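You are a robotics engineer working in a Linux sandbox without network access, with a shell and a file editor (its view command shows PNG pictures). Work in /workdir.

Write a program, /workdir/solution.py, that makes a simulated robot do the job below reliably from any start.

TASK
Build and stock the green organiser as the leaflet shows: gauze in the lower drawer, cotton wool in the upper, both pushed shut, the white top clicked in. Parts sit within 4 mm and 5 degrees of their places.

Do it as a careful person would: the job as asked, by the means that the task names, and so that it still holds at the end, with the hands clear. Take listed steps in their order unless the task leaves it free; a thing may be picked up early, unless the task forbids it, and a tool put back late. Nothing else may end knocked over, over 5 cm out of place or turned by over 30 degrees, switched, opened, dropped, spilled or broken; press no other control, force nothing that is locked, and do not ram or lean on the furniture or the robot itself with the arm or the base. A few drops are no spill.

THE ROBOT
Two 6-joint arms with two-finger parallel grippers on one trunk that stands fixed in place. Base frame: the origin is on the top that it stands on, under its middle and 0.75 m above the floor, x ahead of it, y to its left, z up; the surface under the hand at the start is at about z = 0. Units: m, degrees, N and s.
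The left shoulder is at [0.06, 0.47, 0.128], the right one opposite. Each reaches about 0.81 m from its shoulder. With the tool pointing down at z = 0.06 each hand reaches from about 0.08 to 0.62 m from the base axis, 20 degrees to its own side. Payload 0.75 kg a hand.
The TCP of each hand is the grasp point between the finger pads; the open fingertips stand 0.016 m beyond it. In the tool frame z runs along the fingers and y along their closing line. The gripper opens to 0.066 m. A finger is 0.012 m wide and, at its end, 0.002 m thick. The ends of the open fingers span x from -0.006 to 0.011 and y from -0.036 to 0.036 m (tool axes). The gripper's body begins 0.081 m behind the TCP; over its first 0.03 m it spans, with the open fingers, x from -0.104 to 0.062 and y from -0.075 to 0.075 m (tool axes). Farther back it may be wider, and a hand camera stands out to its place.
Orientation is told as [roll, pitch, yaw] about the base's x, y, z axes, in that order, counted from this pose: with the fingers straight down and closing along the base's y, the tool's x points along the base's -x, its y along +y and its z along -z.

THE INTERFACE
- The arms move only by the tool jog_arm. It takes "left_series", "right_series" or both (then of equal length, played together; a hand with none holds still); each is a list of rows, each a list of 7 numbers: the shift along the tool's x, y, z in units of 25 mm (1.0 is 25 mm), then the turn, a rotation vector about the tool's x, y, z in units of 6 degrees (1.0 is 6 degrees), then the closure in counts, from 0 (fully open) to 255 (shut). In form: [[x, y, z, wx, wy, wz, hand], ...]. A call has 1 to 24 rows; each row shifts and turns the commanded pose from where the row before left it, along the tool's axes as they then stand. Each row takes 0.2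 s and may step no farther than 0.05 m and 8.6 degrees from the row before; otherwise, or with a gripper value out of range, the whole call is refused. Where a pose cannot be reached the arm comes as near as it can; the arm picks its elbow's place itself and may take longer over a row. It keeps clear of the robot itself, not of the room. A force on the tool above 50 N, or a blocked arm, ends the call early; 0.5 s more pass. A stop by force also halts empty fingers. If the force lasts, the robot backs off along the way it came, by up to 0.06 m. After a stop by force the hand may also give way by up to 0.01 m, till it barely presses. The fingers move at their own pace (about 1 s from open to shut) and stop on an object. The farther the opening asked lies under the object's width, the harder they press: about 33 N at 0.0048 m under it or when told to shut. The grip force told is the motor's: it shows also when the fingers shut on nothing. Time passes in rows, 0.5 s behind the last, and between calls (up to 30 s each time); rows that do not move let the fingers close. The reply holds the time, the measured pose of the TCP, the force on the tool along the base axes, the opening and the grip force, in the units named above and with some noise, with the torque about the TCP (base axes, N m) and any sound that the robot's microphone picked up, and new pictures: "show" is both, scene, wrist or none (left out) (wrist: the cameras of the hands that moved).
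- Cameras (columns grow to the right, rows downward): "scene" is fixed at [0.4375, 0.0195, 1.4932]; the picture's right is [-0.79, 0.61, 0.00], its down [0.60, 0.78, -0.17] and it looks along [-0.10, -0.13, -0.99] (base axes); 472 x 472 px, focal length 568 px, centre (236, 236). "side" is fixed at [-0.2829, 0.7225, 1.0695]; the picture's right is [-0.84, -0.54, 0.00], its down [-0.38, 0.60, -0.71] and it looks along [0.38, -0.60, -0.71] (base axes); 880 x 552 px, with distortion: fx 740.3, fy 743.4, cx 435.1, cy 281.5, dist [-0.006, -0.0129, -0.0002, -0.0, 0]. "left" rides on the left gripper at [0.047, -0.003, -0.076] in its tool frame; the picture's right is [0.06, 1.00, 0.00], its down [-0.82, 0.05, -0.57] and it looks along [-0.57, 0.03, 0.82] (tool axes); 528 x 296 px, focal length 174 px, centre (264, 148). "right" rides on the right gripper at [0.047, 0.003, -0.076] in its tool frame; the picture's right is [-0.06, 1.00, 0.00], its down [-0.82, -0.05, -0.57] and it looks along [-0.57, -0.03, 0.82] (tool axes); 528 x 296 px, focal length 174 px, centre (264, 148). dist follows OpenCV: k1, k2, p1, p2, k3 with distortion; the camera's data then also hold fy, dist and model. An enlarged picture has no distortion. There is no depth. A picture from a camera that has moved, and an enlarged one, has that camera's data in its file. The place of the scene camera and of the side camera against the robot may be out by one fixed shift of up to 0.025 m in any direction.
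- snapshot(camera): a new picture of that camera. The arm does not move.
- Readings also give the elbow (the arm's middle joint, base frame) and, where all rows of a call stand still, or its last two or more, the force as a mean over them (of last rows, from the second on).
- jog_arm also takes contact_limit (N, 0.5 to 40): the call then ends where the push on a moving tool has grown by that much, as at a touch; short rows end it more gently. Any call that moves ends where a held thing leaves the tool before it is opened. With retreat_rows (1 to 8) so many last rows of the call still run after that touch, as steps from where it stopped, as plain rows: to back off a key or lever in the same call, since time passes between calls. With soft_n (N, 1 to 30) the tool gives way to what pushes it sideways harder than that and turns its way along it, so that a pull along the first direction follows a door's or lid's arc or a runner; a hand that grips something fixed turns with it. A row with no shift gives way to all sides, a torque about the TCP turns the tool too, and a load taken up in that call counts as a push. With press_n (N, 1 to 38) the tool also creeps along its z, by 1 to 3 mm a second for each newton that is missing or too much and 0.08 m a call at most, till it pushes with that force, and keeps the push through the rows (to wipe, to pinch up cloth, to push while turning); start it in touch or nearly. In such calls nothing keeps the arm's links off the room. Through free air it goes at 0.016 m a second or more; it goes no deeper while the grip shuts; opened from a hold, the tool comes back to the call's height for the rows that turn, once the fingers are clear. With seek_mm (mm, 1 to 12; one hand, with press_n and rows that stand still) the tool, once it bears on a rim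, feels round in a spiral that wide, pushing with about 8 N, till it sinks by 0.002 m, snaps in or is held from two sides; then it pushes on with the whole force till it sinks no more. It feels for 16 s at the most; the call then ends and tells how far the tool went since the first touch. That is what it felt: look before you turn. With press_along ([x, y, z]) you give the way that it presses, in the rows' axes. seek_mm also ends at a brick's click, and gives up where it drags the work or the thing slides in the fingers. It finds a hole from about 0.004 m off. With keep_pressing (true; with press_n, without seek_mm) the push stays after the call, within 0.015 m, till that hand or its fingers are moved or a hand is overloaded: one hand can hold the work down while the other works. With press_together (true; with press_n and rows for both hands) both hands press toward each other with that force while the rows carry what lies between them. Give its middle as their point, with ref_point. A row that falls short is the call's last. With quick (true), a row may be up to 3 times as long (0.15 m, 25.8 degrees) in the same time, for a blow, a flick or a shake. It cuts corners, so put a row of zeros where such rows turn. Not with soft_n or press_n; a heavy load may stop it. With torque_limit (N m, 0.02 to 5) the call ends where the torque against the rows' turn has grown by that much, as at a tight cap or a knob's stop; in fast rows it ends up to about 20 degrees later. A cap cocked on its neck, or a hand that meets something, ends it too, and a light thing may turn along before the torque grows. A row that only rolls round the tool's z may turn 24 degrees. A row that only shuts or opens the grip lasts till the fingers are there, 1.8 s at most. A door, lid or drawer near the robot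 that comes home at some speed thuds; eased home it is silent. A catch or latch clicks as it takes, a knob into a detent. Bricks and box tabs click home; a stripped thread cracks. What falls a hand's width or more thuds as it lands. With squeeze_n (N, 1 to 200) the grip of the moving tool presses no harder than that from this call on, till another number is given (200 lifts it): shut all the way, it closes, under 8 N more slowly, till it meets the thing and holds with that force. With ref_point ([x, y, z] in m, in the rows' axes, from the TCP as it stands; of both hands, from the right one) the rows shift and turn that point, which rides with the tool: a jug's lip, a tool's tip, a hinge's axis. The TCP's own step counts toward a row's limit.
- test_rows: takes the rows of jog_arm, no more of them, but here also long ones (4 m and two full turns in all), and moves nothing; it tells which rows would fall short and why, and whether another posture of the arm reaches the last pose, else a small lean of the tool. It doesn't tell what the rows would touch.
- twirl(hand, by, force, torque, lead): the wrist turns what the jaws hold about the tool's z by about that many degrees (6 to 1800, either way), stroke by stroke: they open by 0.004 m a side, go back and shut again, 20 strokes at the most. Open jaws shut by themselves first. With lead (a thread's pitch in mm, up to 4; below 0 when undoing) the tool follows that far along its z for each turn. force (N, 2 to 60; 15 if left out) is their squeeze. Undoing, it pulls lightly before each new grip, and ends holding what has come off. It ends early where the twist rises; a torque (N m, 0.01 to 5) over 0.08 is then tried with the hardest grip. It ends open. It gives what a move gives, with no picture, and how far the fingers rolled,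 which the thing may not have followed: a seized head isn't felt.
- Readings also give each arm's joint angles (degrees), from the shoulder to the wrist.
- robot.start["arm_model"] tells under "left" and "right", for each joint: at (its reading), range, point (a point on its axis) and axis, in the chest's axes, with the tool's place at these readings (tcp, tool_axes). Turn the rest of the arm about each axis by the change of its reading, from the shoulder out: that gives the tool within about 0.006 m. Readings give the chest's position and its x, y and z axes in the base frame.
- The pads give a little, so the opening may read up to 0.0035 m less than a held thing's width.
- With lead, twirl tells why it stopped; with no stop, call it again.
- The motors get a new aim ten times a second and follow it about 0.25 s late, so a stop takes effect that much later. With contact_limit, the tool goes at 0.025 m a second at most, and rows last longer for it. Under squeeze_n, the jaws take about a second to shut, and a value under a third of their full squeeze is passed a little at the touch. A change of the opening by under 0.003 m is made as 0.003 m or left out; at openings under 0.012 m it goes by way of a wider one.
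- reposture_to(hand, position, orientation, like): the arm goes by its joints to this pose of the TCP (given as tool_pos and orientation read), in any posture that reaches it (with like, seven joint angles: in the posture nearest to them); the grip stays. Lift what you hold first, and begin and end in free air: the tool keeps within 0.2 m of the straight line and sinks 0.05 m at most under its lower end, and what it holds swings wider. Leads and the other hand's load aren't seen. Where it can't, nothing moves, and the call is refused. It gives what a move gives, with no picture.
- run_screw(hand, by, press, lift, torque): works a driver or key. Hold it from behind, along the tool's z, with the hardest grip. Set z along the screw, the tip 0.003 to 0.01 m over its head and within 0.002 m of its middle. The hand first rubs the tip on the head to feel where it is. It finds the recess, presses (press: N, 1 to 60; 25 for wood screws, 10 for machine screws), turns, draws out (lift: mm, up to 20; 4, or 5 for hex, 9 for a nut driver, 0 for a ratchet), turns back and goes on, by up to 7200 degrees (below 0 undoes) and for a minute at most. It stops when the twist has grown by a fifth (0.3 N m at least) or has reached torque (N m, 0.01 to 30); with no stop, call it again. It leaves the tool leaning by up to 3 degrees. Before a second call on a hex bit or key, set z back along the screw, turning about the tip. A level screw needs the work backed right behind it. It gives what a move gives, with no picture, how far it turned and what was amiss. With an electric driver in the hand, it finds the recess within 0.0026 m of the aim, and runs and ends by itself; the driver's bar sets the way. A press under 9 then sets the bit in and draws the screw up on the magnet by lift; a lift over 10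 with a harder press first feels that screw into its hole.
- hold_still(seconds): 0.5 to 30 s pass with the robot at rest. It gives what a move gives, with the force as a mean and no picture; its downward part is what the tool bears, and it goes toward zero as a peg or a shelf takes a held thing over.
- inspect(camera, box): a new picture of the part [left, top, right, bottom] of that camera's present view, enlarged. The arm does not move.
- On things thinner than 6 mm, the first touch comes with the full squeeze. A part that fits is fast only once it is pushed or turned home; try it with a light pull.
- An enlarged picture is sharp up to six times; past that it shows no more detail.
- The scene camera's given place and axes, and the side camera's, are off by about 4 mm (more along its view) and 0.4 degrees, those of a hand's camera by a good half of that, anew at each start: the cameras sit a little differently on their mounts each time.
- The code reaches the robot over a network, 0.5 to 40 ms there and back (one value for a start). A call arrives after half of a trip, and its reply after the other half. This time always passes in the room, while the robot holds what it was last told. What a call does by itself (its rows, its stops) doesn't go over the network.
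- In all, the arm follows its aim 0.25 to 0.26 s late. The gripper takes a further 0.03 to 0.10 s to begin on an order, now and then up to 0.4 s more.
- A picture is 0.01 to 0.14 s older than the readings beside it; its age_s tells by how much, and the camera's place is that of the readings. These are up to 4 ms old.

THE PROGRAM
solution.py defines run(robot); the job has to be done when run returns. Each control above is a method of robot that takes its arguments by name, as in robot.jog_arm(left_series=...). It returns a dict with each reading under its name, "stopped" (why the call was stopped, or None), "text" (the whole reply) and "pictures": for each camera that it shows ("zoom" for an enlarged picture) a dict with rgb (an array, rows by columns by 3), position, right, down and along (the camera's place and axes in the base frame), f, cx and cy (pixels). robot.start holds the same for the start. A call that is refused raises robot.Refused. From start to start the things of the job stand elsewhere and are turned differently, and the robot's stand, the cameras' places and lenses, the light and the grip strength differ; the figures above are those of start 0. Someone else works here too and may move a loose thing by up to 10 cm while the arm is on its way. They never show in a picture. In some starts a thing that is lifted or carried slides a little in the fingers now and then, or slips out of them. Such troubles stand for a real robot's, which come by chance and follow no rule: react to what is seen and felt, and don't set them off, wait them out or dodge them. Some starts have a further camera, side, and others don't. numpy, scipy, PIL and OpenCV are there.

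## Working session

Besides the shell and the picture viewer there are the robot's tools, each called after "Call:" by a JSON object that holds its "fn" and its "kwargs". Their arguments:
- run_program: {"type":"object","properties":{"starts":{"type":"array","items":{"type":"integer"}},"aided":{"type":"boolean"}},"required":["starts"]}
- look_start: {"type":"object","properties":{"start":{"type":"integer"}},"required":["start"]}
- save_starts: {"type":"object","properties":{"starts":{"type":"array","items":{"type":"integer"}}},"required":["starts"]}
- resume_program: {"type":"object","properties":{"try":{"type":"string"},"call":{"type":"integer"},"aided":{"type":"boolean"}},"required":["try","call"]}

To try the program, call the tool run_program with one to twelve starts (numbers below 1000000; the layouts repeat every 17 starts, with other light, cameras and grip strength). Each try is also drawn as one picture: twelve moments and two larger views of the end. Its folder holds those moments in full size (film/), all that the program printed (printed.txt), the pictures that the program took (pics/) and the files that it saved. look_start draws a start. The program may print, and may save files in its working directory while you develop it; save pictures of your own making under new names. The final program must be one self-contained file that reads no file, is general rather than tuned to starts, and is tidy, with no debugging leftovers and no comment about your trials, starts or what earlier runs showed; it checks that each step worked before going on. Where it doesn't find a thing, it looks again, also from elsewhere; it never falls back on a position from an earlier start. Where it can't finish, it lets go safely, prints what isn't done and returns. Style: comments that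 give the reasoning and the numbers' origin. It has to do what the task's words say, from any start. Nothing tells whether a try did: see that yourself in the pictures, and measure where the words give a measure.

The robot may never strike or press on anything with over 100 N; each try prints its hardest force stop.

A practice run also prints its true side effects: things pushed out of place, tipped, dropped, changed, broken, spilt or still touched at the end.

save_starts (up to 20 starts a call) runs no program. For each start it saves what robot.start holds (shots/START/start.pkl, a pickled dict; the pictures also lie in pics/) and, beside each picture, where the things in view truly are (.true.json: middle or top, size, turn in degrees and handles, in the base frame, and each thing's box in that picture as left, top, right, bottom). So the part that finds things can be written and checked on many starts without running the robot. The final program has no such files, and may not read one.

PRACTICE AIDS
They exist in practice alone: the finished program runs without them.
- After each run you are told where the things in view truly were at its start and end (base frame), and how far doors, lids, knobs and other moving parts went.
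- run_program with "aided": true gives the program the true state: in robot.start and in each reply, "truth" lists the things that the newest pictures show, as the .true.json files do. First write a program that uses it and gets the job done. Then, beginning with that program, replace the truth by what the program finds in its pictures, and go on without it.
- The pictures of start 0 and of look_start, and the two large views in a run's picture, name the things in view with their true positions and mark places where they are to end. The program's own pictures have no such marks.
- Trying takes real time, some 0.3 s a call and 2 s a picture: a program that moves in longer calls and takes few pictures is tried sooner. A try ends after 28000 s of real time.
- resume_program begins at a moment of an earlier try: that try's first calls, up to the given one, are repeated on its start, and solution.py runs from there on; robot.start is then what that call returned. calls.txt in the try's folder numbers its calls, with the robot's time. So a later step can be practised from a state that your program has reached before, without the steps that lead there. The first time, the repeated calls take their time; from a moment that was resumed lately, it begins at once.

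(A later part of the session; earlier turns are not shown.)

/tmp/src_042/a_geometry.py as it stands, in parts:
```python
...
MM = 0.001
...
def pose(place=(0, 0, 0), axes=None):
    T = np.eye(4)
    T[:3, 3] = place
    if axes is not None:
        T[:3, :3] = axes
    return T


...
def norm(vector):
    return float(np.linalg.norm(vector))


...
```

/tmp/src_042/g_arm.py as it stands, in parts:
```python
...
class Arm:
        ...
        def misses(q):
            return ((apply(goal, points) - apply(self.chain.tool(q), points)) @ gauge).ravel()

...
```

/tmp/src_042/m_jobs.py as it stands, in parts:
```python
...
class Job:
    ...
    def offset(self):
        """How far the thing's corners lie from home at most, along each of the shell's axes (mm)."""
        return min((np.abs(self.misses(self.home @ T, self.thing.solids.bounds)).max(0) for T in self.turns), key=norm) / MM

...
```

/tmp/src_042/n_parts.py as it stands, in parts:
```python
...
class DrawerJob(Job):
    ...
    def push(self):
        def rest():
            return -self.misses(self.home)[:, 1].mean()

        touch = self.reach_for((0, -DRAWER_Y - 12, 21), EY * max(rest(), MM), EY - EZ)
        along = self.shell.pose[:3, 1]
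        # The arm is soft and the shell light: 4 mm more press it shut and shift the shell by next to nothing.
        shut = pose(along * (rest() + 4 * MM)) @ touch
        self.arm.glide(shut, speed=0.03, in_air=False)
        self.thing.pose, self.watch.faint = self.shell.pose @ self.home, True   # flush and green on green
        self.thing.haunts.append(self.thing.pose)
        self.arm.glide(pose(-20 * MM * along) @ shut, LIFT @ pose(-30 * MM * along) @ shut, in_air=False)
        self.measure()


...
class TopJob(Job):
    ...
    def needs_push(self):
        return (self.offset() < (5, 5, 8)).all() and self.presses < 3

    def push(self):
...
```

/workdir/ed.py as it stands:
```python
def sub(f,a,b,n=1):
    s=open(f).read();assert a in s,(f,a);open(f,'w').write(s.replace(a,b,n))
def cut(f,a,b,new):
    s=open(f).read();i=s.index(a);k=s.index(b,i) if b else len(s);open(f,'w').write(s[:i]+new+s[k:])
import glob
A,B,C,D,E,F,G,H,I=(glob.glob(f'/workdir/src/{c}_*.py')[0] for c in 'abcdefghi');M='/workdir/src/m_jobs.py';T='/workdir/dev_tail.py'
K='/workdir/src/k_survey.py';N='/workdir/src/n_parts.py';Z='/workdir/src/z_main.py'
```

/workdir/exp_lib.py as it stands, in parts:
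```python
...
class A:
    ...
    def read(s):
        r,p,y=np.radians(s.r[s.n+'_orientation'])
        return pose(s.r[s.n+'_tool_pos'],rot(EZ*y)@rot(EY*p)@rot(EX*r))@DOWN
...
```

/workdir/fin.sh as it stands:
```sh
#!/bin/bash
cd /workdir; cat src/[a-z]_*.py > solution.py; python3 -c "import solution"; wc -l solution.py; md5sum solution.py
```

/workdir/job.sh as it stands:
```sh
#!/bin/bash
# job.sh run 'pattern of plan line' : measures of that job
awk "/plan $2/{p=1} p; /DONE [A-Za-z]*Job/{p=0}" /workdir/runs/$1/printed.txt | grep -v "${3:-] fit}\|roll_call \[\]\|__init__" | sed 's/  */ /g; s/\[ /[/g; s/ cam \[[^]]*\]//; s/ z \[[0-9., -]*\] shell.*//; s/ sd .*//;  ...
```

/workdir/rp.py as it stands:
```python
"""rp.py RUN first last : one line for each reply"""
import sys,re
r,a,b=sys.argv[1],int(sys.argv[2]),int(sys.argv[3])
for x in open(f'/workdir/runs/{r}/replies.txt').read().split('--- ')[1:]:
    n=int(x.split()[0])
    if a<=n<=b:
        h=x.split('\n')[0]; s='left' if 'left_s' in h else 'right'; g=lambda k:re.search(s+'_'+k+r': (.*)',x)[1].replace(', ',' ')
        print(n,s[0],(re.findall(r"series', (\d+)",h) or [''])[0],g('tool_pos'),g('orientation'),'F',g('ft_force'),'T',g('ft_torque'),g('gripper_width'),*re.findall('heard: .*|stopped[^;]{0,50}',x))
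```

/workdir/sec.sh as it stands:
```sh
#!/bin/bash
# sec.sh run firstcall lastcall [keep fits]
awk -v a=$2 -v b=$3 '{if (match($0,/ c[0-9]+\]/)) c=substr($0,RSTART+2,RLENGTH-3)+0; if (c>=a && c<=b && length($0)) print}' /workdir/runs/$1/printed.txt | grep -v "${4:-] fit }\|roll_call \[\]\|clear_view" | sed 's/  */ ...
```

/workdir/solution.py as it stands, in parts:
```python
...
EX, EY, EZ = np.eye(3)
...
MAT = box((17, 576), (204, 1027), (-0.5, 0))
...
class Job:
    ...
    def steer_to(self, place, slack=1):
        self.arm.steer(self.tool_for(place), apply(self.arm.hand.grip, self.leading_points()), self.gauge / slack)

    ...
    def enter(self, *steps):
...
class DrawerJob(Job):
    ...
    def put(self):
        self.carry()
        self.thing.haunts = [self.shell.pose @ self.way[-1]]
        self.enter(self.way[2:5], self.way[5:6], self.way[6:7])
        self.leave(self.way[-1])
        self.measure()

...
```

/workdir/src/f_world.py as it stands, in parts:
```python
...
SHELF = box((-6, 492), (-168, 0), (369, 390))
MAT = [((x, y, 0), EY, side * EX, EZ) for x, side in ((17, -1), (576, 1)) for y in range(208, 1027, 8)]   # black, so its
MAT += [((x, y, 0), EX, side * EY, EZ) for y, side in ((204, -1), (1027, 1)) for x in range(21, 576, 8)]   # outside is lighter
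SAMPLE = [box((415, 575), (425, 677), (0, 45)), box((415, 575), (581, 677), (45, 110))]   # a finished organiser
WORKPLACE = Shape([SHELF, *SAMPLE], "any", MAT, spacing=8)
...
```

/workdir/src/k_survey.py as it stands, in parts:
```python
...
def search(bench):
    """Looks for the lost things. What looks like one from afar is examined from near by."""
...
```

```bash
cd /workdir && cat src/i_watch.py
```

```text
# --------------------------------------------------------------------------------------
# Looking closely
# --------------------------------------------------------------------------------------

def vantage(arm, things, points, gauge, slants, screens, reserved=()):
    """Brings an arm's camera to where the things' edges tell most about the places of the points."""
    lens, obstacles = arm.bench.lenses[arm.name], arm.bench.bodies() + list(reserved)
    postures = [arm.joints]
    for distances, angles in (((0.19, 0.3), slants), ((0.22, 0.42), slants), ((0.2, 0.42), (10, 70))):
        if len(postures) < 30:
            more = arm.viewpoints(points.mean(0), distances, angles, 1500)[:250]
            postures += list(more[arm.is_free(more, obstacles, Hand())][:50])

    def cost(q):
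        tool = arm.chain.tool(q)
        view = lens.but(camera=tool @ arm.mount, screens=[*screens, *things, Body(fingers(66), tool, 3 * MM)])
        variance = 0.0
        for thing in things:
            seen = view.without(thing).edges(thing.shape, thing.pose, thing.scale)
            weight, motion = edge_motion(view, thing.shape, thing.pose, thing.scale, *seen)
            covariance = inverse((motion.T * weight) @ motion * 4 + inverse(doubt(5, 3, 0.003)))[:6, :6]
            for point in points:
                rates = gauge.T @ adjoint(pose(-point) @ thing.pose)[:3]
                variance += np.trace(rates @ covariance @ rates.T)
        return math.log(variance) / 2 + 0.3 * arm.strain(q) + 0.4 * math.sqrt(sweep(q, arm.joints))

    postures = sorted(postures, key=cost)[:10]
    if not reserved:
        arm.other.give_way(arm.bodies(postures[0], Hand(), 10 * MM))
    arm.travel_to_any(postures, reserved)
    arm.set_opening(FULL_OPENING)


def tell_ends(arm, view, drawer):
    """A drawer's ends differ only by the knob, which may hide behind the far one. In doubt, that end is looked at."""
    for tries_left in (2, 1, 0):
        fits = (locate(view, drawer.placed(drawer.pose @ T), doubt(1, 0.5)) for T in HALF_TURNS)
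        other, best = sorted(fits, key=lambda fit: fit.evidence)
        drawer.pose = best.pose
        if best.evidence > other.evidence + 10 or not tries_left:
            return
        before_knob = (drawer.pose @ drawer.at(0, -250, 150))[:3, 3]
        postures = arm.viewpoints(drawer.centre, (0.2, 0.34), (10, 60), 1500)
        with suppress(Setback):
            arm.travel_to_any(sorted(postures, key=lambda q: norm((arm.chain.tool(q) @ arm.mount)[:3, 3] - before_knob)))
        view = arm.bench.look(arm, drawer.corners, 25 * MM)
        drawer.pose = locate(view, drawer, doubt(3, 1), 30).pose


def propped(thing):
    """The thing tilted about its level axes, as if it leant on something."""
    for axis in thing.pose[:3, :3].T[np.abs(thing.pose[2, :3]) < 0.7]:
        for T in swivelled(thing.pose, thing.centre, axis, (-30, -15, 15, 30)):
            yield thing.placed(shift(z=thing.corners[:, 2].min() - thing.placed(T).corners[:, 2].min()) @ T)


def examine(bench, thing, T):
    """Tells whether a lost thing is at about that pose, and if so notes it exactly, tilt included."""
    def best_fit(guesses):
        covariance = doubt((10, 10, 5), (0.3, 0.3, 6) if thing is shell else (5, 5, 6), about=thing.solids.middle)
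        return likeliest(locate(view, each, covariance, 50, each.yawed(12, 6), (0.96, 1, 1.04)) for each in guesses)

    shell, guess = bench.shell, thing.placed(T)
    arm, sunk = bench.free_arm(guess.centre), shell.corners[:, 2].max() - guess.corners[:, 2].min()
    inside = shell in bench.things and bench.in_shell(guess) and sunk > 3 * MM
    try:
        vantage(arm, [guess], guess.corners, np.eye(3), (15, 45), bench.things + bench.fixtures)
    except Setback:
        return False
    view = bench.look(arm, guess.corners, 25 * MM)
    if inside:
        relative = inverse(shell.pose) @ T
        bench.move_shell(locate(view, shell, doubt(3, 0.6), 30).pose)
        guess.pose = shell.pose @ relative
    either_way = thing.shape is DRAWER and not inside
    fit = best_fit(guess.placed(guess.pose @ turned) for turned in HALF_TURNS[:1 + either_way])
    if inside:   # there few of its edges show, so the expected pose gets the benefit of the doubt
        near = locate(view, guess, doubt(2, 1, about=thing.solids.middle))
        fit = fit if fit.beats(near) or near.match < 0.4 else near
    elif thing.shape in HANDLING:
        tilted = best_fit(propped(guess))
        fit = tilted if tilted.match > 0.5 and tilted.beats(fit) else fit
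    guess.pose, in_full_view = fit.pose, thing.shape in LIKENESS and not inside
    if fit.match < 0.4 or fit.support < 25 or in_full_view and fit.weakest_match(thing.shape) < 0.47:
        return False
    if either_way:
        tell_ends(arm, view, guess)
    if thing is shell:
        bench.move_shell(guess.pose)
    thing.pose = guess.pose
    bench.lost.remove(thing)
    bench.things.append(thing)
    return True


class Watch:
    """Measures a thing against the shell while an arm puts it in. The other arm's camera sees both from
    the side. Poses are kept as the working arm has them; what the two arms differ by is found as well."""

    def __init__(self, job, place, postures, points, gauge):
        """The view is chosen for the thing at `place` and the arm in the first of its postures."""
        arm, thing = job.arm, job.thing
        self.bench, self.arm, self.thing, self.play = job.bench, arm, thing, job.play
        self.site, self.error = pose(apply(place, points).mean(0)), np.eye(4)
        self.faint = False        # whether few of the thing's edges are expected to show
        vantage(arm.other, [thing.placed(place), self.bench.shell], apply(place, points), gauge, job.slants,
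                self.bench.bodies(but=thing) + arm.bodies(postures[0]), arm.bodies([arm.joints, *postures], arm.hand, 15 * MM))

    def doubts(self, body):
        """How far off a body is as a rule, how far if it has been pushed or has slid, and variants for that case."""
        arm = self.arm
        if body is self.bench.shell:
            return doubt((3, 3, 2), (0.4, 0.4, 1.2))[:6, :6], doubt((20, 20, 0), (0, 0, 5))[:6, :6], body.yawed(9, 3)
        if body is not arm.hand.load:
            usual, jump = (doubt(*spread, about=body.solids.middle)[:6, :6] for spread in self.play)
            return usual, jump, body.yawed(10, 5)
        carry = adjoint(inverse(arm.hand.grip))   # between the pads it can slide and swivel, but hardly anything else
        usual, jump = (carry @ doubt(*spread)[:6, :6] @ carry.T
                       for spread in (((3, 1, 3), (2, 3, 1.5)), ((10, 0, 10), (2, 15, 0))))
        return usual, jump, swivelled(body.pose, arm.tool[:3, 3], arm.tool[:3, 1], range(-55, 56, 5))

    def attempt(self, body, views, spread, *search):
        """Returns a body's fit, the steps that it calls for (of the shell, the thing and the error) and their covariance."""
        rates = np.vstack([np.eye(7, 6) @ np.hstack([
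            adjoint(inverse(body.pose) @ self.bench.shell.pose) * (body not in self.bench.loose),
            np.eye(6) * (body is self.thing),
            -adjoint(inverse(body.pose) @ self.site) * by_other_arm]) for by_other_arm in (1, 0)])
        # The models' sizes are good to 0.2 mm, but the outline of glass is vague.
        growth = 0.02 if body.shape is BOTTLE else 0.2 * MM / norm(body.solids.high - body.solids.low)
        expected = rates @ spread @ rates.T + np.kron(np.eye(2), doubt(0.2, 0.1, growth, body.solids.middle))
        fit, part = triangulate(views, body, expected, *search)
        gain = spread @ rates[part].T @ inverse(expected[part, part])
        return fit, (gain @ fit.drift).reshape(3, 6), spread - gain @ (expected[part, part] - fit.covariance) @ gain.T

    def is_credible(self, body, fit):
        if body is self.bench.shell:   # it is large and shows plenty of edges
            return fit.evidence > 45 and fit.weakest_match(SHELL) > 0.5
        return fit.is_sound or self.faint and fit.evidence > 5

    def measure(self, shell_only=False):
        bench, arm, thing, shell = self.bench, self.arm, self.thing, self.bench.shell
        spread = block_diag(self.doubts(shell)[0], self.doubts(thing)[0], doubt(3, 0.8)[:6, :6])
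        for body in [shell] if shell_only else [shell, thing]:
            views = [bench.look(eye, body.corners, 25 * MM) for eye in (arm.other, arm)]
            views[0].camera = self.error @ views[0].camera
            _, jump, variants = self.doubts(body)
            wider = spread + block_diag(jump * (body is shell), jump * (body is thing), 0 * jump)
            fit, steps, spread = self.attempt(body, views, spread)
            if fit.match < 0.7 and fit.evidence < 200:
                far = self.attempt(body, views, wider, 60, variants, (0.95, 1, 1.05))
                if far[0].is_sound and far[0].beats(fit):
                    fit, steps, spread = far
            if not self.is_credible(body, fit):
                bench.lose(body)
                raise Setback(f"the {body.name} is not where it should be")
            bench.move_shell(shell.pose @ small(steps[0]))
            thing.pose = thing.pose @ small(steps[1])
            self.error = self.site @ small(steps[2]) @ inverse(self.site) @ self.error
        if arm.hand.load and not shell_only:
            arm.hand.grip = inverse(arm.tool) @ thing.pose
```

```bash
cd /workdir && python3 rp.py 042_start247 509 517 | cut -c1-230; grep -h VERDICT runs/03[3-9]*/printed.txt runs/04*/printed.txt | grep -o 'gd([^)]*)' | sed 's/gd(//; s/;.*//' | cut -d, -f2 | sort -n | uniq -c | tr '\n' ';'; sed -n '/def glide/,/def travel(/p' src/g_arm.py
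```

```text
511 r 3 [0.2344 -0.0029 0.0858] [1.2 -45.7 -14.3] F [0.4 -0.6 3.4] T [-0.19 0.11 -0.2] 0.0
512 r 14 [0.3089 -0.0137 0.0839] [1.4 -45.3 -14.2] F [-3.1 -10.0 0.8] T [-0.14 0.08 -0.3] 0.0
513 r 6 [0.2819 -0.0098 0.1095] [0.4 -45.7 -13.5] F [0.7 2.0 -5.9] T [0.18 -0.13 0.21] 0.0
      2 -237;      2 -189;      4 -167;      2 -128;      1 -4;      1 -3;     40 -1;     42 0;      2 1;    def glide(self, *goals, speed=0.06, **options):
        """The tool goes along straight lines."""
        postures = np.vstack([self.line(a, b, speed * ROW_TIME) for a, b in zip((self.tool, *goals), goals)])
        for part in np.array_split(postures, math.ceil(len(postures) / MAX_ROWS)):
            self.follow(part, **options)

    def steer(self, goal, points, gauge):
        """Corrects till the points (tool frame) are where the goal has them, by as few joints as will do.
        The gauge is a matrix that turns a miss into parts of what is allowed."""
        def misses(q):
            return ((apply(goal, points) - apply(self.chain.tool(q), points)) @ gauge).ravel()

        for _ in range(8):
            here, miss = self.joints, misses(self.joints)
            if np.abs(miss).max() < 1:
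                return
            if sweep(here, self.chain.joints(goal)) > 12 * MM:
                self.glide(goal)
                continue
            rates = np.transpose([(miss - misses(here + 1e-4 * axis)) / 1e-4 for axis in np.eye(6)])
            choices = []
            for used in itertools.product((1, 0), repeat=6):
                change = np.linalg.lstsq(rates * used, miss, rcond=1e-3)[0]
                choices.append((norm(miss - rates @ change) ** 2 + norm(rates * used * SCATTER) ** 2, change))
            change = min(choices, key=lambda choice: choice[0])[1]
            if not change.any():
                return
            self.follow([here + change])

    def press(self, force):
        """Leans the fingertips on what they touch and eases off again. Each joint's aim is moved by just
        what gives its share of the force, so that nothing is pushed sideways."""
        here = self.joints
        tips = apply_each(self.chain.tool(here + 1e-4 * np.eye(6)), TIP * EZ[None])[:, 0]
        torques = (tips - apply(self.tool, TIP * EZ)) @ force / 1e-4
        return self.follow(here + np.outer(np.r_[0.1:1:8j, 1, 1, 1:0:5j], torques / STIFFNESS), in_air=False)

    @contextmanager
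    def venture(self):
        """Whatever is done within, a setback brings the tool straight back to where it is now."""
        start = self.tool
        try:
            yield
        except Setback:
            self.glide(start, speed=0.03, in_air=False)
            raise

    def set_opening(self, opening, **options):
        closure = round(255 * (1 - min(opening / FULL_OPENING, 1)))
        if closure != self.closure:
            self.closure = closure
            self.jog([[0.0] * 6 + [closure]], **options)

    def back_out(self, opening):
        self.hand.load = None
        self.set_opening(opening)
        self.glide(self.chain.eased(self.tool @ BACK), in_air=False)

    # ---- routes

    def stations(self, count):
        """Random easy postures with the hand above the clutter."""
        random = self.bench.random
        places = self.chain.shoulder * (1, 1, 0) + random.uniform((-0.16, -0.5, CLUTTER + 0.04), (0.44, 0.5, 0.38), (count, 3))
        q = self.chain.joints(np.array([pose(p, rot(np.r_[random.normal(0, 0.35, 2), 0]) @ rot(EZ * random.uniform(-4, 4))) @ DOWN
                                        for p in places]))
        return q[self.strain(q) < 1]

    def travel(self, goal):
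```

```bash
cd /workdir && ./sec.sh 042_start247 496 517 | cut -c1-260 | tail -14; for r in $(ls runs | grep '^03[3-9]\|^042'); do grep -h -B1 "DONE DrawerJob" runs/$r/printed.txt | grep -v '^--' >/dev/null; grep . runs/$r/printed.txt | grep -v '] fit' | grep -B1 "DONE DrawerJob" | grep measure | sed 's/\[ */[/g; s/  */ /g' | sed -E 's/.*measure [^[]*\[[^ ]+ ([^ ]+) .*ERR \[[^ ]+ ([^ ]+) .*/\1 \2/' ; done | awk '{printf "%.1f/%.1f ", $1, $1-$2}'; grep -n "^SHUT_Y" src/*
```

```text
[1608s c496] measure [-74.88 -60.11 46.79 0.17 0.19 0.16] ERR [-1.01 2.43 -0.27] yaw 0.2 shell [0.397, -0.108, 0.052] -99.0 13.8s
[1632s c506] __init__ [-210.92 -92.43 229.88]
[1642s c510] measure [-74.37 -62.58 48.1 -0.33 -0.22 -0.04] ERR [-0.64 0.01 1.15] yaw -0.0 shell [0.397, -0.108, 0.052] -99.0 10.1s
[1644s c511] reach_for right cost [0.38] z [0.68 -0.12 -0.72] width 0.0 35.8s
[1655s c517] measure [-74.69 -3.14 46.29 0.49 -0.09 -0.27] ERR [-0.45 1.59 -0.84] yaw 0.7 shell [0.397, -0.108, 0.052] -99.0
[1655s c517] do DONE DrawerJob upper drawer [0.85 2.49 1.07] 205.1s
-1.4/-1.6 -0.9/-1.6 -1.6/-2.2 1.3/-2.3 -2.3/-2.6 0.5/-0.8 -1.2/-2.2 -3.6/-1.0 0.5/-0.8 -0.1/-1.4 -1.3/-0.8 -1.6/-1.0 -1.1/-1.9 -1.6/-2.4 -1.6/-1.5 -0.6/-2.4 -1.5/-2.0 -2.5/-2.8 -0.5/-1.2 -1.3/-1.9 -1.1/-0.1 -2.3/-3.0 1.4/-2.1 -0.9/-0.6 -1.0/-1.4 -0.8/-1.5 0.5/-1.9 -3.2/-1.3 -1.7/-1.8 -0.1/-1.4 -3.8/-2.1 0.2/-1.8 -0.5/-1.4 -0.9/-1.3 -2.9/-0.7 -0.8/-1.0 -0.9/-1.4 0.5/-0.8 -3.3/-1.3 0.1/-1.8 -2.4/-0.6 0.9/-0.9 -1.4/-1.9 -0.6/-1.0 -0.9/-1.1 -1.6/-2.2 -0.7/-2.2 -1.6/-1.1 -0.3/-1.8 -0.5/-1.2 -1.2/-2.1 -1.5/-1.4 -1.6/-2.3 -0.8/-0.8 -2.3/-2.1 -3.6/-1.9 -0.8/-2.3 -0.8/-1.3 -2.5/-3.0 -0.7/-0.7 -1.6/-2.0 -0.9/-1.3 -3.5/-3.8 0.4/-0.5 -0.2/-1.8 -1.2/-1.8 -1.1/-1.2 -3.1/-4.7 -2.0/-1.6 0.3/-1.2 -1.2/-1.9 -1.1/-0.6 -1.1/-0.5 -0.7/-2.4 -1.1/-1.2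 -0.4/-1.5 -1.6/-1.4 -1.6/-1.1 -1.6/-1.2 -2.9/-1.6 -1.3/-2.2 0.4/-1.9 src/c_models.py:19:SHUT_Y = -1.3                            # middle of a shut drawer
```

```bash
cd /workdir && PYTHONPATH=. python3 - <<'EOF'
from ed import *
sub(N,'''        # The arm is soft and the shell light: 4 mm more press it shut and shift the shell by next to nothing.
        shut = pose(along * (rest() + 4 * MM)) @ touch''','''        # The arm is soft and the shell light: 8 mm more press it shut and shift the shell by only a few mm.
        shut = pose(along * (rest() + 8 * MM)) @ touch''')
EOF
./sec.sh 042_start250 690 912 | grep -v '] fit' | cut -c1-200 | tail -42; python3 rp.py 042_start250 800 812 | cut -c1-200
```

```text
[2066s c715] measure [84.51 45.64 117.09 0.05 -0.28 -30.77] ERR [1.13 -0.48 0.14] yaw 6.2 tilt 1 z [0.118, 0.231] shell [0.407, -0.103, 0.049] -103.0
[2072s c720] measure [80.94 45.68 75.59 -0.15 -0.05 -30.54] ERR [0.89 -0.6 0.44] yaw 5.5 tilt 1 z [0.076, 0.188] shell [0.407, -0.103, 0.049] -103.0
[2084s c728] measure [79.33 42.95 12.05 -2.56 0.77 -30.51] ERR [0.61 -1.36 -0.98] yaw 5.5 shell [0.407, -0.103, 0.049] -103.0
[2091s c733] measure [80.78 46.81 13.39 -0.16 -0.06 -30.49] ERR [1.16 -1.38 -1.54] yaw 5.5 tilt 2 z [0.014, 0.127] shell [0.407, -0.103, 0.049] -103.0
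[2096s c738] measure [81.36 46.64 4.9 0.09 0.22 -30.19] ERR [0.76 -1.11 -2.28] yaw 4.8 tilt 2 z [0.005, 0.118] shell [0.407, -0.103, 0.049] -103.0
[2102s c744] measure [81.71 47.45 2.12 -0.3 0.28 -0.03] ERR [0.69 -2.01 -0.14] yaw 36.0 shell [0.407, -0.103, 0.049] -103.0
[2102s c744] do DONE BottleJob bottle [0.72 1.22 0.27] 127.1s
[2106s c746] plan TopJob top right cost [1.69] at [-2.05 0. 22.2 ] z [0.36 0. -0.93] x [-0.93 0. -0.36] end [-74.35 0. 94.6 ]
[2131s c759] take ('width', 0.0025, 32.9) 25.2s
[2167s c766] __init__ [-236.94 -23.2 221.99] 14.3s
[2173s c770] measure [-80.3 -1.24 116.31 -1.79 -0.31 179.7 ] ERR [-1. 0.13 -0.92] yaw -0.3 tilt 1 z [0.117, 0.136] shell [0.407, -0.103, 0.049] -103.0
[2183s c777] measure [-74.05 -0.66 104.11 -0.16 0.19 -179.52] ERR [-0.23 -0.61 -0.47] yaw -0.5 shell [0.407, -0.103, 0.049] -103.0
[2199s c785] measure [-71.63 0.79 93.75 0.48 -0.14 -179.97] ERR [0.99 1.66 -3.12] yaw 0.0 shell [0.407, -0.103, 0.049] -103.0
[2211s c792] measure [-76.16 -2.3 98.97 -1.02 -0.02 -179.9 ] ERR [-0.6 -0.85 0.24] yaw 0.1 shell [0.407, -0.103, 0.049] -103.0
[2222s c798] __init__ [-251.99 17.09 189.49]
[2225s c802] measure [-76.72 -2.82 98.1 0.01 0.57 -179.66] ERR [-1.27 -1.45 -0.65] yaw 0.3 shell [0.407, -0.103, 0.049] -103.0
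[2227s c804] reach_for right cost [0.7] z [0.07 0.2 -0.98] width 0.0 16.2s
[2247s c809] STOPPED stopped in row 10 (right hand): the force on the tool passed its limit at 50 N (the readings are from after the stop); the commanded pose is now the 
top: the right arm was stopped in row 10 (right hand): the force on the tool passed its limit at 50 N (the readings are from after the stop); the commanded pose is now th
[2255s c815] __init__ [-252.72 18.36 185.67]
[2258s c819] measure [-75.77 -3.58 94.98 -0.04 4. 179.89] ERR [-1.68 -1.41 -0.87] yaw 0.9 tilt 3 z [0.092, 0.117] shell [0.403, -0.109, 0.049] -102.0
[2260s c822] reach_for right cost [0.77] z [0.22 0.26 -0.94] width 0.0 10.1s
top: no click was heard
[2293s c832] measure [-77.46 6.75 90.87 -0.38 -0.77 179.89] ERR [-4.01 6.61 -2.09] yaw -0.1 shell [0.395, -0.12, 0.049] -102.0
top: the shell has moved
[2301s c834] plan TopJob top left cost [1.46] at [8.69 0. 24.98] z [-0.73 0. -0.68] x [-0.68 0. 0.73] end [-74.35 0. 94.6 ]
[2321s c846] take ('width', 0.0023, 33.0) 20.5s
[2329s c849] __init__ [6.79 -154.07 219.62]
[2339s c853] measure [-69.81 -7.32 114.01 1.47 0.42 179.83] ERR [-0.78 0.42 -1.28] yaw -0.2 tilt 1 z [0.116, 0.135] shell [0.395, -0.12, 0.049] -102.0
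[2346s c859] measure [-75.36 -0.01 106.12 0.22 -0.63 179.82] ERR [-0.82 -0.13 -1.4 ] yaw -0.2 shell [0.395, -0.12, 0.049] -102.0
[2358s c871] measure [-74.04 -0.77 103.55 0.28 0.98 179.75] ERR [-0.64 0.01 -1.04] yaw -0.2 tilt 1 z [0.105, 0.124] shell [0.395, -0.12, 0.049] -102.0
[2373s c878] measure [-74.33 -0.2 92.18 -0.32 0.07 179.83] ERR [-0.99 0.52 -0.74] yaw -0.2 shell [0.395, -0.12, 0.049] -102.0 10.5s
[2384s c885] measure [-74.35 0.7 91.88 0.06 -0.63 -179.94] ERR [-0.99 1.49 -1.05] yaw 0.1 shell [0.395, -0.12, 0.049] -102.0
[2398s c893] __init__ [-251.81 -19.45 202.65]
[2403s c897] measure [-71.83 -0.12 91.54 -0.33 -0.2 -179.84] ERR [1.64 0.61 -1.4 ] yaw 0.2 shell [0.395, -0.12, 0.049] -102.0
[2405s c899] reach_for right cost [0.51] z [0.13 0.16 -0.98] width 0.0 21.0s
[2421s c902] SOUND heard: snap [('heard', 'snap')]
[2425s c907] measure [-74.25 -0.04 90.83 -0.15 0.47 -179.77] ERR [-0.66 -0.35 -1.13] yaw 0.2 shell [0.393, -0.121, 0.049] -102.0
[2425s c907] do DONE TopJob top [0.43 0.31 1.68] 323.7s
The organiser is built and stocked.
[2436s c911] VERDICT tld(0,1,1;0) lld(0,0,1;0) lsd(-1,1,1;0) lsd(0,1,1;1) tsd(0,1,1;-1) gd(-2,0,1;0) gd(-1,0,1;0) gau(1,3,2;0) fol(-2,3,2;0) spi(1,4,1) ot(0,0,1;0)
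[2436s c911] end
803 r 5 [0.4026 -0.0298 0.1263] [12.8 5.6 -22.9] F [4.6 4.8 4.9] T [-0.15 0.22 0.03] 0.0
804 r 2 [0.4024 -0.0296 0.1314] [12.8 5.6 -22.8] F [-6.0 -7.7 -4.9] T [0.05 -0.09 0.0] 0.0
805 r 5 [0.4034 -0.0294 0.1218] [12.9 5.5 -23.1] F [-0.7 -1.9 4.0] T [-0.27 0.1 0.04] 0.0
806 r 16 [0.4046 -0.0282 0.124] [13.1 5.5 -23.2] F [-1.4 -1.8 -5.4] T [-0.01 0.01 -0.02] 0.0
807 r 16 [0.4044 -0.0287 0.1221] [12.8 5.7 -23.5] F [5.2 5.7 -4.0] T [-0.25 0.1 0.06] 0.0
808 r 16 [0.4059 -0.028 0.125] [13.3 5.7 -23.7] F [4.9 5.2 -1.7] T [-0.12 0.26 0.08] 0.0
809 r 16 [0.4027 -0.0313 0.1204] [11.8 6.6 -24.2] F [4.2 4.6 2.5] T [-0.05 0.16 0.01] 0.0 stopped in row 10 (right hand): the force on the tool pas
810 r 2 [0.4051 -0.0291 0.1206] [12.5 5.8 -23.8] F [0.8 -0.2 -4.8] T [-0.11 0.26 0.03] 0.0
811 r 3 [0.4026 -0.0308 0.1245] [11.9 5.7 -22.6] F [2.6 1.2 -6.3] T [0.24 -0.14 -0.07] 0.0
812 r  [0.4026 -0.0308 0.1245] [11.9 5.7 -22.6] F [2.4 1.8 -7.0] T [0.22 -0.18 -0.07] 0.0
```

```bash
cd /workdir && grep -n "^LEDGE\|^RIM\|LEDGE =" src/c_models.py; sed -n 5,22p src/c_models.py; cat > an90.py <<'EOF'
import re,glob,numpy as np
out=[]
for f in sorted(glob.glob('runs/03[0-9]*/printed.txt')+glob.glob('runs/042*/printed.txt')):
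    L=[l for l in open(f) if l.strip()]
    sc=[re.search(r' (1\.\d+|0\.9\d+)/',l) for l in L if 'get_bearings' in l]
    if not sc or not sc[0]: continue
    s=float(sc[0][1])
    i=[k for k,l in enumerate(L) if 'plan TopJob' in l]
    if not i: continue
    last=None
    for k in range(i[0],len(L)):
        l=L[k]
        if '] measure' in l:
            m=re.search(r'measure \[([^]]*)\] ERR \[([^]]*)\]',l)
            if m: last=np.array(m[1].split(),float),np.array(m[2].split(),float)
        if 'reach_for' in l or '__init__' in l:
            if '__init__' in l: prev=last;continue
            nxt=''.join(L[k+1:]);nxt=nxt.split('reach_for')[0]
            p,e=prev;off=abs(p[2]-88*s)+abs(p[3])*73*s/57.3+abs(p[4])*42*s/57.3
            out.append((round(off,1),round(p[2]-88*s,1),round(p[2]-e[2]-88*s,1),'snap' in nxt,f.split('/')[1]))
out.sort();print(len(out),np.percentile([o[0] for o in out],[10,50,90]));print(*[tuple(map(str,o)) for o in out if o[0]>4.2 or not o[3]],sep='\n')
EOF
python3 an90.py
```

```text
13:RAIL, LEDGE = 46.5, 92.0                 # what the upper drawer and the top rest on
# the whole kit comes in one common scale, which is found from the shell.
# Shell frame: x to the right as seen from the drawers' side, y to the back, z up from its foot.
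# --------------------------------------------------------------------------------------

FLOOR, FRONT, RIM = 2.2, 42.5, 99.6      # heights of the floor, the front wall and the tall walls
INSIDE_Y = 73.4                          # inner faces of the front and back walls
BAY_LEFT, BAY_RIGHT = -117.4, -31.3      # inner faces of the drawers' bay
BAY_X = (BAY_LEFT + BAY_RIGHT) / 2
RAIL, LEDGE = 46.5, 92.0                 # what the upper drawer and the top rest on
TRAY_LEFT, TRAY_RIGHT = -28.8, 117.4     # inner faces of the part that takes the dividers
TRAY_X = (TRAY_LEFT + TRAY_RIGHT) / 2
LOW_Y, TALL_Y = -23.0, 18.9              # grooves of the long dividers
THIRD = 24.35                            # grooves of the low short dividers, from the tray's middle
PLATE = 1.42                             # half a divider's thickness
SHUT_Y = -1.3                            # middle of a shut drawer
DRAWER_X, DRAWER_Y, DRAWER_Z = 41.9, 74.7, 39.0   # half width, half length and height
TOP_X, TOP_Y, TOP_Z = 42.3, 72.55, 16.4           # likewise
Traceback (most recent call last):
  File "/workdir/an90.py", line 19, in <module>
    p,e=prev;off=abs(p[2]-88*s)+abs(p[3])*73*s/57.3+abs(p[4])*42*s/57.3
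    ^^^
TypeError: cannot unpack non-iterable NoneType object
```

```bash
cd /workdir && sed -i 's/88\*s/92*s/g; s/^            p,e=prev;/            if prev is None: continue\n            p,e=prev;/' an90.py && python3 an90.py; grep -n "def at" -A3 src/f_world.py; sed -n '/^def make_top/,/^def make_b/p' src/c_models.py
```

```text
41:    def at(self, x=0.0, y=0.0, z=0.0):
42-        """A shift given in the model's mm."""
43-        return pose(np.array([x, y, z]) * MM * self.scale)
44-
def make_top():
    x, y, wall, heights = TOP_X, TOP_Y, 2.5, (3, TOP_Z)
    solids = [np.vstack([box((-x, x), (-y, y), (3,)), box((1 - x, x - 1), (1 - y, y - 1), (0,))]),
              box((wall - x, x - wall), (-1.7, 1.7), heights)]
    for side in (-1, 1):
        solids += [box((-x, x), (side * y, side * (y - wall)), heights),
                   box((side * x, side * (x - wall)), (wall - y, y - wall), heights)]
    return Shape(solids, "white")


def make_bottle():Traceback (most recent call last):
  File "/workdir/an90.py", line 22, in <module>
    out.sort();print(len(out),np.percentile([o[0] for o in out],[10,50,90]));print(*[tuple(map(str,o)) for o in out if o[0]>4.2 or not o[3]],sep='\n')
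                              ~~~~~~~~~~~~~^^^^^^^^^^^^^^^^^^^^^^^^^^^^^^^^
    return _quantile_unchecked(
        a, q, axis, out, overwrite_input, method, keepdims, weights)
    return _ureduce(a,
                    func=_quantile_ureduce_func,
    ...<5 lines>...
                    overwrite_input=overwrite_input,
                    method=method)
    r = func(a, **kwargs)
    result = _quantile(arr,
                       quantiles=q,
    ...<2 lines>...
                       out=out,
                       weights=wgt)
    slices_having_nans = np.isnan(arr[-1, ...])
                                  ~~~^^^^^^^^^
IndexError: index -1 is out of bounds for axis 0 with size 0
```

```bash
cd /workdir && grep '] measure' runs/042_start250/printed.txt | tail -1 | cut -c1-200; sed -i 's/92\*s/92/g; s/\\\] ERR/\\].*ERR/; s/73\*s\/57.3/73*.64\/57.3/; s/42\*s\/57.3/42*.64\/57.3/' an90.py && python3 an90.py
```

```text
[2425s c907] measure [ -74.25   -0.04   90.83   -0.15    0.47 -179.77] cam [ 1.26 -4.82 -1.13  0.53 -0.19  0.31] ERR [-0.66 -0.35 -1.13] yaw 0.2 tilt 0 z [0.093, 0.109] shell [0.393, -0.121, 0.049] -1
55 [0.3  0.7  4.24]
('4.8', '2.5', '4.0', 'True', '032_start193')
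('5.4', '2.8', '3.1', 'True', '030_start175')
('6.4', '6.1', '6.8', 'False', '042_start250')
('7.1', '4.2', '2.0', 'True', '034_start188')
('7.8', '7.0', '6.7', 'False', '042_start250')
('8.4', '2.8', '3.1', 'True', '039_start229')
```

```bash
cd /workdir && PYTHONPATH=. python3 - <<'EOF'
from ed import *
sub(N,'''        return (self.offset() < (5, 5, 8)).all() and self.presses < 3
''','''        """Is it between the walls? On their rim it would lie 7.6 mm too high."""
        return (self.offset() < (5, 5, 9)).all() and self.misses(self.home)[:, 2].mean() < 5 * MM and self.presses < 3
''')
EOF
grep -h VERDICT runs/03[3-9]*/printed.txt runs/04*/printed.txt | grep -o 'spi([^)]*)' | sed 's/spi(//; s/)//' | awk -F, '{printf "%.0f\n", sqrt($1*$1+$2*$2)}' | sort -n | uniq -c | tr '\n' ';'; echo; ./job.sh 042_start252 'DrawerJob upper'; ./job.sh 042_start253 'DrawerJob lower'
```

```text
      6 0;     24 1;      8 2;      1 4;      2 64;      1 71;      1 89;      1 96;      1 155;      1 238;      1 264;      1 350;
c440] plan DrawerJob upper drawer left cost [0.88] z [0. 0. -1.]
c453] take ('width', 0.0019, 32.4) 18.3s
c461] [-74.96 -165.28 111.3 -0.11 0.59 -0.31] ERR [1.65 1.52 3.91] yaw -0.3 tilt 4
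c466] [-77.17 -167.37 67.55 -4.16 0.99 -0.1 ] ERR [-0.38 -1.2 -0.82] yaw -0.1 tilt 4
c474] [-81.21 -158.15 48.17 -0.28 -0.01 -7.73] ERR [-0.22 -1.46 -0.62] yaw 0.3 tilt 1
c483] [-72.42 -143.47 49.85 0.38 -0.27 1.24] ERR [-1.38 -0.03 -0.93] yaw -0.8 tilt 1
c488] [-77.77 -164.53 47.87 0.72 0.4 -5.92] ERR [-1.83 -0.6 -1.06] yaw 0.1 tilt 1
c493] [-82.12 -157.78 49.13 -0.08 -0.27 -7.98] ERR [-1.05 -0.59 -0.64] yaw 0.0 tilt 1
c500] [-73.18 -143.38 49.37 0.56 -0.21 0.65] ERR [-1.02 1.78 -1.46] yaw -0.4 tilt 1
c505] [-74.98 -130.01 49.75 -0.06 -0.28 -0.4 ] ERR [-2.1 0.09 -0.98] yaw -0.4 tilt 1
c510] [-74.96 -106.95 50.01 0.01 -0.26 -0.96] ERR [-1.22 -0.27 -0.72] yaw 0.0 tilt 1
c517] [-73.39 -100.7 46.78 3.84 0.01 0.86] ERR [1.5 -0.41 1.41] yaw -0.1 tilt 4
upper drawer: the shell has moved
c530] [-74.16 -100.45 45.67 4.08 0.1 1.04] ERR [0.73 -0.23 0.2 ] yaw 0.0 tilt 4
c531] reach_for left cost [0.39] z [0.68 -0.12 -0.72] width 0.0 22.4s
c537] [-75.23 -1.65 47.59 0.22 0.12 -0.15] ERR [-0.63 -0.5 0.7 ] yaw -0.2 tilt 0
c537] do DONE DrawerJob upper drawer [1.17 0.65 1.54] 239.7s
c358] plan DrawerJob lower drawer right cost [0.66] z [0. 0.34 -0.94]
c370] take ('width', 0.0019, 23.0) 23.4s
c383] [-72.25 -165.11 113.15 -0.22 -0.39 0.06] ERR [2.35 0.1 -1.3 ] yaw 0.1 tilt 0
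c388] [-71.47 -165.18 27.8 -0.03 -0.11 -0.08] ERR [3.31 -0.06 -1.34] yaw -0.1 tilt 0
c394] [-68.96 -156.61 4.22 1.68 0.17 7.69] ERR [3.46 1.2 -1.8 ] yaw 0.7 tilt 1
c406] [-68.17 -158.4 5.11 0.16 0.17 7.4 ] ERR [3.36 0.86 -1.63] yaw 0.4 tilt 0
c418] [-71.23 -143.43 4.23 0.11 0.16 1.01] ERR [3.78 1.23 -2.6 ] yaw 1.0 tilt 0
c423] [-66.08 -164.19 3.87 -0. 0.05 8.21] ERR [2.86 0.81 -1.98] yaw 0.2 tilt 0
c428] [-66.62 -159.15 4.36 0.73 0.25 8.36] ERR [3.02 1.1 -2.53] yaw 0.4 tilt 0
c435] [-71.55 -146.88 4.17 0.04 0.58 1.27] ERR [-0.21 2.14 -1.65] yaw 0.3 tilt 1
c440] [-63.14 -165.94 3.53 0.96 -0.01 10.01] ERR [0.7 2.02 -2.47] yaw 0.0 tilt 0
c446] [-67.62 -159.26 7.16 -0.85 0.21 7.93] ERR [0.23 1.93 -2.23] yaw -0.1 tilt 1
c452] [-73.88 -139.81 3.82 0.07 0.16 0.23] ERR [0.62 1.86 -2.05] yaw 0.2 tilt 0
c457] [-75.06 -128.36 3.4 -0.03 0.21 0.1 ] ERR [0.86 1.59 -1.5 ] yaw 0.1 tilt 0
c462] [-73.16 -119.56 4.08 -0.01 0.28 0.47] ERR [1.66 0.42 -1.75] yaw 0.5 tilt 0
c469] [-75.39 -101. 2.25 1.57 0.13 -0.77] ERR [1.27 0.39 0.02] yaw 0.2 tilt 2
lower drawer: the shell has moved
c482] [-75.19 -100.63 1.92 1.73 0.1 -0.96] ERR [1.46 0.75 -0.37] yaw 0.0 tilt 2
c483] reach_for right cost [0.7] z [0.46 0.08 -0.88] width 0.0 24.2s
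c489] [-73.59 -1.58 1.74 0.33 -0.04 0.01] ERR [0.39 -0.43 -1.4 ] yaw 0.0 tilt 0
c489] do DONE DrawerJob lower drawer [0.86 0.57 1.11] 344.4s
```

```bash
cd /workdir && sed -n '1,/def glide/p' src/g_arm.py; python3 rp.py 042_start252 494 517 | cut -c1-160
```

```text
# --------------------------------------------------------------------------------------
# Moving an arm. Postures and poses are the true ones, that is, the readings plus the joints' offsets.
# --------------------------------------------------------------------------------------

ROW_TIME, MAX_ROWS = 0.2, 23   # a call's 24th row is kept for settling
ROW_UNITS = np.repeat([25 * MM, 6 * DEG], 3)
FULL_OPENING = 66 * MM
EMPTY = 0.7 * MM         # the thinnest wall reads more than twice this in the grip
FRICTION = np.array([0.12, 0.62, 0.45, 0.03, 0.2, 0.2]) * DEG   # how far each joint trails its aim
STIFFNESS = np.array([43, 265, 227, 78, 37, 10])                # N m per radian by which a joint is held off its aim
SCATTER = 0.12 * DEG     # a joint sticks and slips, so each of its moves ends about this far off
FREE = 14 * MM           # room kept on the way through open air
BACK = shift(z=-35 * MM)   # along the tool: takes the fingertips off what they held


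@dataclass
class Hand:
    opening: float = FULL_OPENING
    load: Thing = None
    grip: np.ndarray = None       # the load's pose in the tool frame
    source: np.ndarray = None     # the load's poses just above where it was taken, and there


class Arm:
    def __init__(self, bench, name):
        self.bench, self.name = bench, name
        start = bench.robot.start
        self.chain = Chain(start["arm_model"][name], np.array(start["chest position"]))
        self.hand, self.closure = Hand(), 0
        self.offsets = np.zeros(6)
        self.take_readings(start)
        self.given_mount = inverse(self.read_tool) @ given_camera(start["pictures"][name])
        self.mount = self.given_mount
        self.berth = 15 * MM      # till the offsets are known
        self.forget_command()

    def take_readings(self, reply):
        roll, pitch, yaw = np.radians(reply[self.name + "_orientation"])
        self.read_tool = pose(reply[self.name + "_tool_pos"], rot(EZ * yaw) @ rot(EY * pitch) @ rot(EX * roll)) @ DOWN
        self.hand.opening = max(reply[self.name + "_gripper_width"], 0.0)
        load = self.hand.load
        if load and self.hand.opening < EMPTY:
            self.hand.load = None
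            self.bench.lose(load)
        elif load:
            load.pose = self.tool @ self.hand.grip

    def forget_command(self):
        """At the start, after a stop and after rows that fell short, the robot's aim is about where the tool is."""
        self.command, self.droop = self.read_tool, np.zeros(6)

    @property
    def joints(self):
        return self.chain.joints(self.read_tool) + self.offsets

    @property
    def tool(self):
        return self.chain.tool(self.joints)

    @property
    def other(self):
        return next(arm for arm in self.bench.arms if arm is not self)

    def strain(self, q):
        return strain(q - self.offsets)

    # ---- room

    def parts(self, postures, hand):
        upper, fore, tool = self.chain.frames(np.atleast_2d(postures))
        parts = [(UPPER_ARM, upper), (FOREARM, fore), (OUTRIGGER, tool), (PALM, tool), (fingers(round(hand.opening / MM)), tool)]
        return parts + ([(hand.load.solids, tool @ hand.grip)] if hand.load else [])

    def bodies(self, postures=None, hand=None, berth=0.0):
        parts = self.parts(self.joints if postures is None else postures, hand or Hand(self.hand.opening))
        return [Body(solids, T, berth + self.berth) for solids, poses in parts for T in poses]

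    def obstacles(self):
        return self.bench.bodies() + self.other.bodies(berth=6 * MM)

    def clearance(self, postures, hand, obstacles, enough=FREE):
        """For each posture, the least room around the arm and its load, up to `enough`."""
        parts = self.parts(postures, hand)
        least = FOREARM.gaps(OUTRIGGER, inverse(parts[1][1]) @ parts[2][1], 1 * MM) + enough - 1 * MM
        for body in obstacles:
            if body is not hand.load:
                back, berth = inverse(body.pose), math.hypot(body.berth, self.berth)
                for solids, poses in parts[1:] if body.solids is PEDESTAL else parts:
                    least = np.minimum(least, body.solids.gaps(solids, back @ poses, enough + berth) - berth)
        return least

    def is_free(self, postures, obstacles, hand=None):
        return self.clearance(postures, hand or self.hand, obstacles) > FREE - 0.1 * MM

    # ---- rows

    def jog(self, rows, **options):
        reply = self.bench.call("jog_arm", **{self.name + "_series": rows}, **options)
        if reply["stopped"] or "out of reach" in reply["text"]:
            self.forget_command()
        return reply

    def follow(self, postures, in_air=True, may_stop=True):
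        """One row for each posture and one to settle. Each joint's aim leads it by its friction and droop."""
        start, here, side, rows = self.joints, self.joints, np.zeros(6), []
        trust = np.where(np.abs(postures[-1] - here) > 4 * DEG, 0.7, 0.3)
        for q in (*postures, postures[-1]):
            moves = np.abs(q - here) > 0.04 * DEG
            here, side = np.where(moves, q, here), np.where(moves, np.sign(q - here), side)
            aim = self.chain.tool(here - self.offsets + self.droop + side * FRICTION)
            step = numbers(inverse(self.command) @ aim)
            step /= max(1, norm(step[:3]) / (49 * MM), norm(step[3:]) / (8.4 * DEG))   # the longest row allowed
            rows.append([*map(float, step / ROW_UNITS), self.closure])
            self.command = self.command @ small(step)
        reply = self.jog(rows)
        if reply["stopped"] and may_stop:
            if "left the tool" not in reply["stopped"]:   # else the way back would lead onto what has fallen
                self.back_off([start, *postures])
            raise Setback(f"the {self.name} arm was {reply['stopped']}")
        if in_air:
            self.droop += trust * np.abs(side) * np.clip(here - self.joints, -1.5 * DEG, 1.5 * DEG)
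        return reply

    def back_off(self, postures):
        """Goes back the way it came, and from now on keeps farther from the furniture that was near."""
        here = self.joints
        for body in self.bench.fixtures[1:]:
            body.berth += 5 * MM * (not self.is_free(here, [body])[0])
        self.follow(postures[max(sweep(postures, here).argmin() - 1, 0)::-1], in_air=False, may_stop=False)

    def swing(self, goal):
        """Straight through joint space, easing in and out."""
        start = self.joints
        tools = self.chain.tool(np.linspace(start, goal, 11))
        pace = np.max([np.divide(gap(a, b), (34 * MM, 6 * DEG)) for a, b in zip(tools, tools[1:])]) * 10
        calls = math.ceil(pace / (MAX_ROWS - 3) + 1e-9)
        for end in np.linspace(start, goal, calls + 1)[1:]:
            rows = np.arange(math.ceil(pace / calls) + 2)
            speed = np.minimum(np.minimum(rows + 1, rows[::-1] + 1), 3)
            self.follow(self.joints + np.outer(np.cumsum(speed) / speed.sum(), end - self.joints))

    def line(self, start, goal, step, turn_step=4 * DEG):
        distance, angle = gap(start, goal)
        count = max(1, math.ceil(max(distance / step, angle / turn_step)))
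        return self.chain.joints(np.array([between(start, goal, (k + 1) / count) for k in range(count)]))

    def glide(self, *goals, speed=0.06, **options):
494 l 2 [0.1848 0.0122 0.0925] [-3.7 -3.0 -8.0] F [3.9 -9.4 -0.6] T [0.29 0.2 0.04] 0.0019
495 l 2 [0.1852 0.0123 0.0925] [-3.6 -3.2 -8.2] F [1.1 -3.7 -1.9] T [0.06 0.11 0.04] 0.0019
496 l 11 [0.1978 -0.0026 0.0933] [-3.4 -2.4 -0.3] F [-3.9 13.5 -2.4] T [-0.31 0.04 0.01] 0.0019
501 l 6 [0.215 -0.0039 0.0937] [-3.7 -2.2 -1.2] F [-4.8 11.3 -1.6] T [0.09 -0.06 -0.01] 0.0019
506 l 8 [0.2388 -0.0092 0.0937] [-3.9 -2.6 -1.3] F [-5.4 14.8 -3.4] T [-0.28 0.02 0.04] 0.0019
511 l 8 [0.2844 -0.0189 0.0936] [-4.0 -2.9 -0.8] F [-8.0 16.2 -3.5] T [-0.2 0.09 0.01] 0.0019
512 l 1 [0.2856 -0.0194 0.0955] [-4.0 -2.9 -0.8] F [-8.2 15.5 -3.8] T [-0.34 -0.09 -0.01] 0.0219
513 l 4 [0.2813 -0.0191 0.1294] [-4.0 -3.0 -1.6] F [0.7 -2.4 -7.1] T [-0.32 -0.15 -0.03] 0.0219
```

```bash
cd /workdir && ls runs | grep -c '^03[3-9]\|^04'; grep -h '^[a-z ]*: ' runs/03[3-9]*/printed.txt runs/04*/printed.txt | cut -c1-90 | sed 's/ in row.*hand)//; s/^[a-z ]* divider/divider/; s/the \(left\|right\) arm/arm/' | sort | uniq -c | sort -rn
```

```text
61
     12 divider: no arm can get there
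      4 lower drawer: the shell has moved
      4 lower drawer: the lower drawer does not go in
      4 gauze: no arm can get there
      4 bottle: arm was stopped: the held thing left the tool; the
      2 top: the shell is not where it should be
      2 divider: the shell has moved
      1 upper drawer: the upper drawer is not where it should be
      1 upper drawer: the shell has moved
      1 upper drawer: arm was stopped: the held thing left the tool;
      1 top: the shell has moved
      1 top: no click was heard
      1 top: arm was stopped: the held thing left the tool; the comm
      1 top: arm was stopped: the force on the tool passed its li
      1 lower drawer: the lower drawer is not where it should be
      1 gauze: the gauze could not be found
      1 gauze: arm was stopped: the held thing left the tool; the co
      1 divider: the fingers did not shut on the tall short divider alone
      1 divider: arm was stopped: the held thing left th
      1 divider: arm was stopped: the held thing left t
      1 cotton wool: it has slipped from the fingers
      1 cotton wool: arm was stopped: the held thing left the tool; 
      1 cotton wool: arm was stopped: the held thing left the tool;
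      1 bottle: the bottle is not where it was
```

```bash
cd /workdir && cat > an91.py <<'EOF'
import re,glob,numpy as np
out=[]
for f in sorted(glob.glob('runs/03[3-9]*/printed.txt')+glob.glob('runs/04[2-9]*/printed.txt')):
    txt=open(f).read()
    for name,sill in(('lower',2.2),('upper',46.5)):
        m=re.search(rf'plan DrawerJob {name}(.*?)DONE DrawerJob {name}',txt,re.S)
        if not m: continue
        M=[(np.array(a.split(),float),np.array(b.split(),float),np.array(c.split(','),float)) for a,b,c in re.findall(r'measure \[([^]]*)\].*ERR \[([^]]*)\].*shell \[([^]]*)\]',m[1])]
        st=[k for k,(p,e,s) in enumerate(M) if -133<p[1]<-124]
        if not st: continue
        k=st[-1];p,e,s=M[k]
        out.append((round(p[2]-sill,1),round(p[2]-e[2]-sill,1),round(p[0]+74.35,1),len(M),round(np.linalg.norm(M[-1][2]-s)*1e3),round(np.linalg.norm(M[0][2]-s)*1e3),name,f.split('/')[1]))
out.sort();print(len(out),np.percentile([o[0] for o in out],[10,50,90]),np.percentile([o[4] for o in out],[10,50,90]),np.bincount([o[3] for o in out]))
print(*[' '.join(map(str,o)) for o in out if o[0]>2.3 or o[4]>12 or o[3]>11],sep='\n')
EOF
python3 an91.py
```

```text
81 [0.1 0.8 2.3] [0. 1. 4.] [ 0  0  0  0  0  0  0  0  0 60  7  6  3  1  0  1  1  0  0  2]
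-0.8 1.7 -0.3 19 1 19 lower 039_start232
-0.0 2.2 -0.8 19 6 17 lower 034_start211
0.2 0.3 -0.0 13 4 0 upper 034_start189
0.4 1.0 0.2 12 1 9 lower 039_start225
1.2 2.7 -0.7 16 1 13 lower 042_start253
1.5 2.8 0.1 15 1 1 lower 036_start217
2.3 3.0 -0.5 12 2 7 lower 039_start231
2.4 3.2 0.4 10 0 0 upper 042_start248
2.6 3.1 1.2 9 1 1 upper 039_start218
2.9 4.3 0.8 9 0 0 upper 039_start219
3.0 3.7 0.3 11 3 0 upper 042_start251
3.1 3.2 0.6 10 2 0 upper 042_start240
3.2 4.2 -0.6 12 41 10 upper 042_start252
```

```bash
cd /workdir && PYTHONPATH=. python3 - <<'EOF'
from ed import *
sub(N,'''        self.enter(self.way[2:5], self.way[5:6], self.way[6:7])
''','''        self.enter(self.way[2:5], self.way[5:6], self.way[6:7])
        self.steer_to(self.way[6], 3)   # held hard against the lintel, it would take the shell along
''')
sub(F,'''MAT = [((x, y, 0), EY, side * EX, EZ) for x, side in ((17, -1), (576, 1)) for y in range(208, 1027, 8)]   # black, so its
MAT += [((x, y, 0), EX, side * EY, EZ) for y, side in ((204, -1), (1027, 1)) for x in range(21, 576, 8)]   # outside is lighter
''','''MAT = [((x, y, 0), EY, side * EX, EZ) for x, side in ((17, -1), (576, 1)) for y in range(208, 1027, 8)]   # a black one's outline
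MAT += [((x, y, 0), EX, side * EY, EZ) for y, side in ((204, -1), (1027, 1)) for x in range(21, 576, 8)]
''')
EOF
./fin.sh; awk 'length>130' solution.py; wc solution.py; python3 -c "import solution"
```

```text
2614 solution.py
e1a8fc311b1032254c28d936a51267f0  solution.py
  2614  16820 134850 solution.py
```

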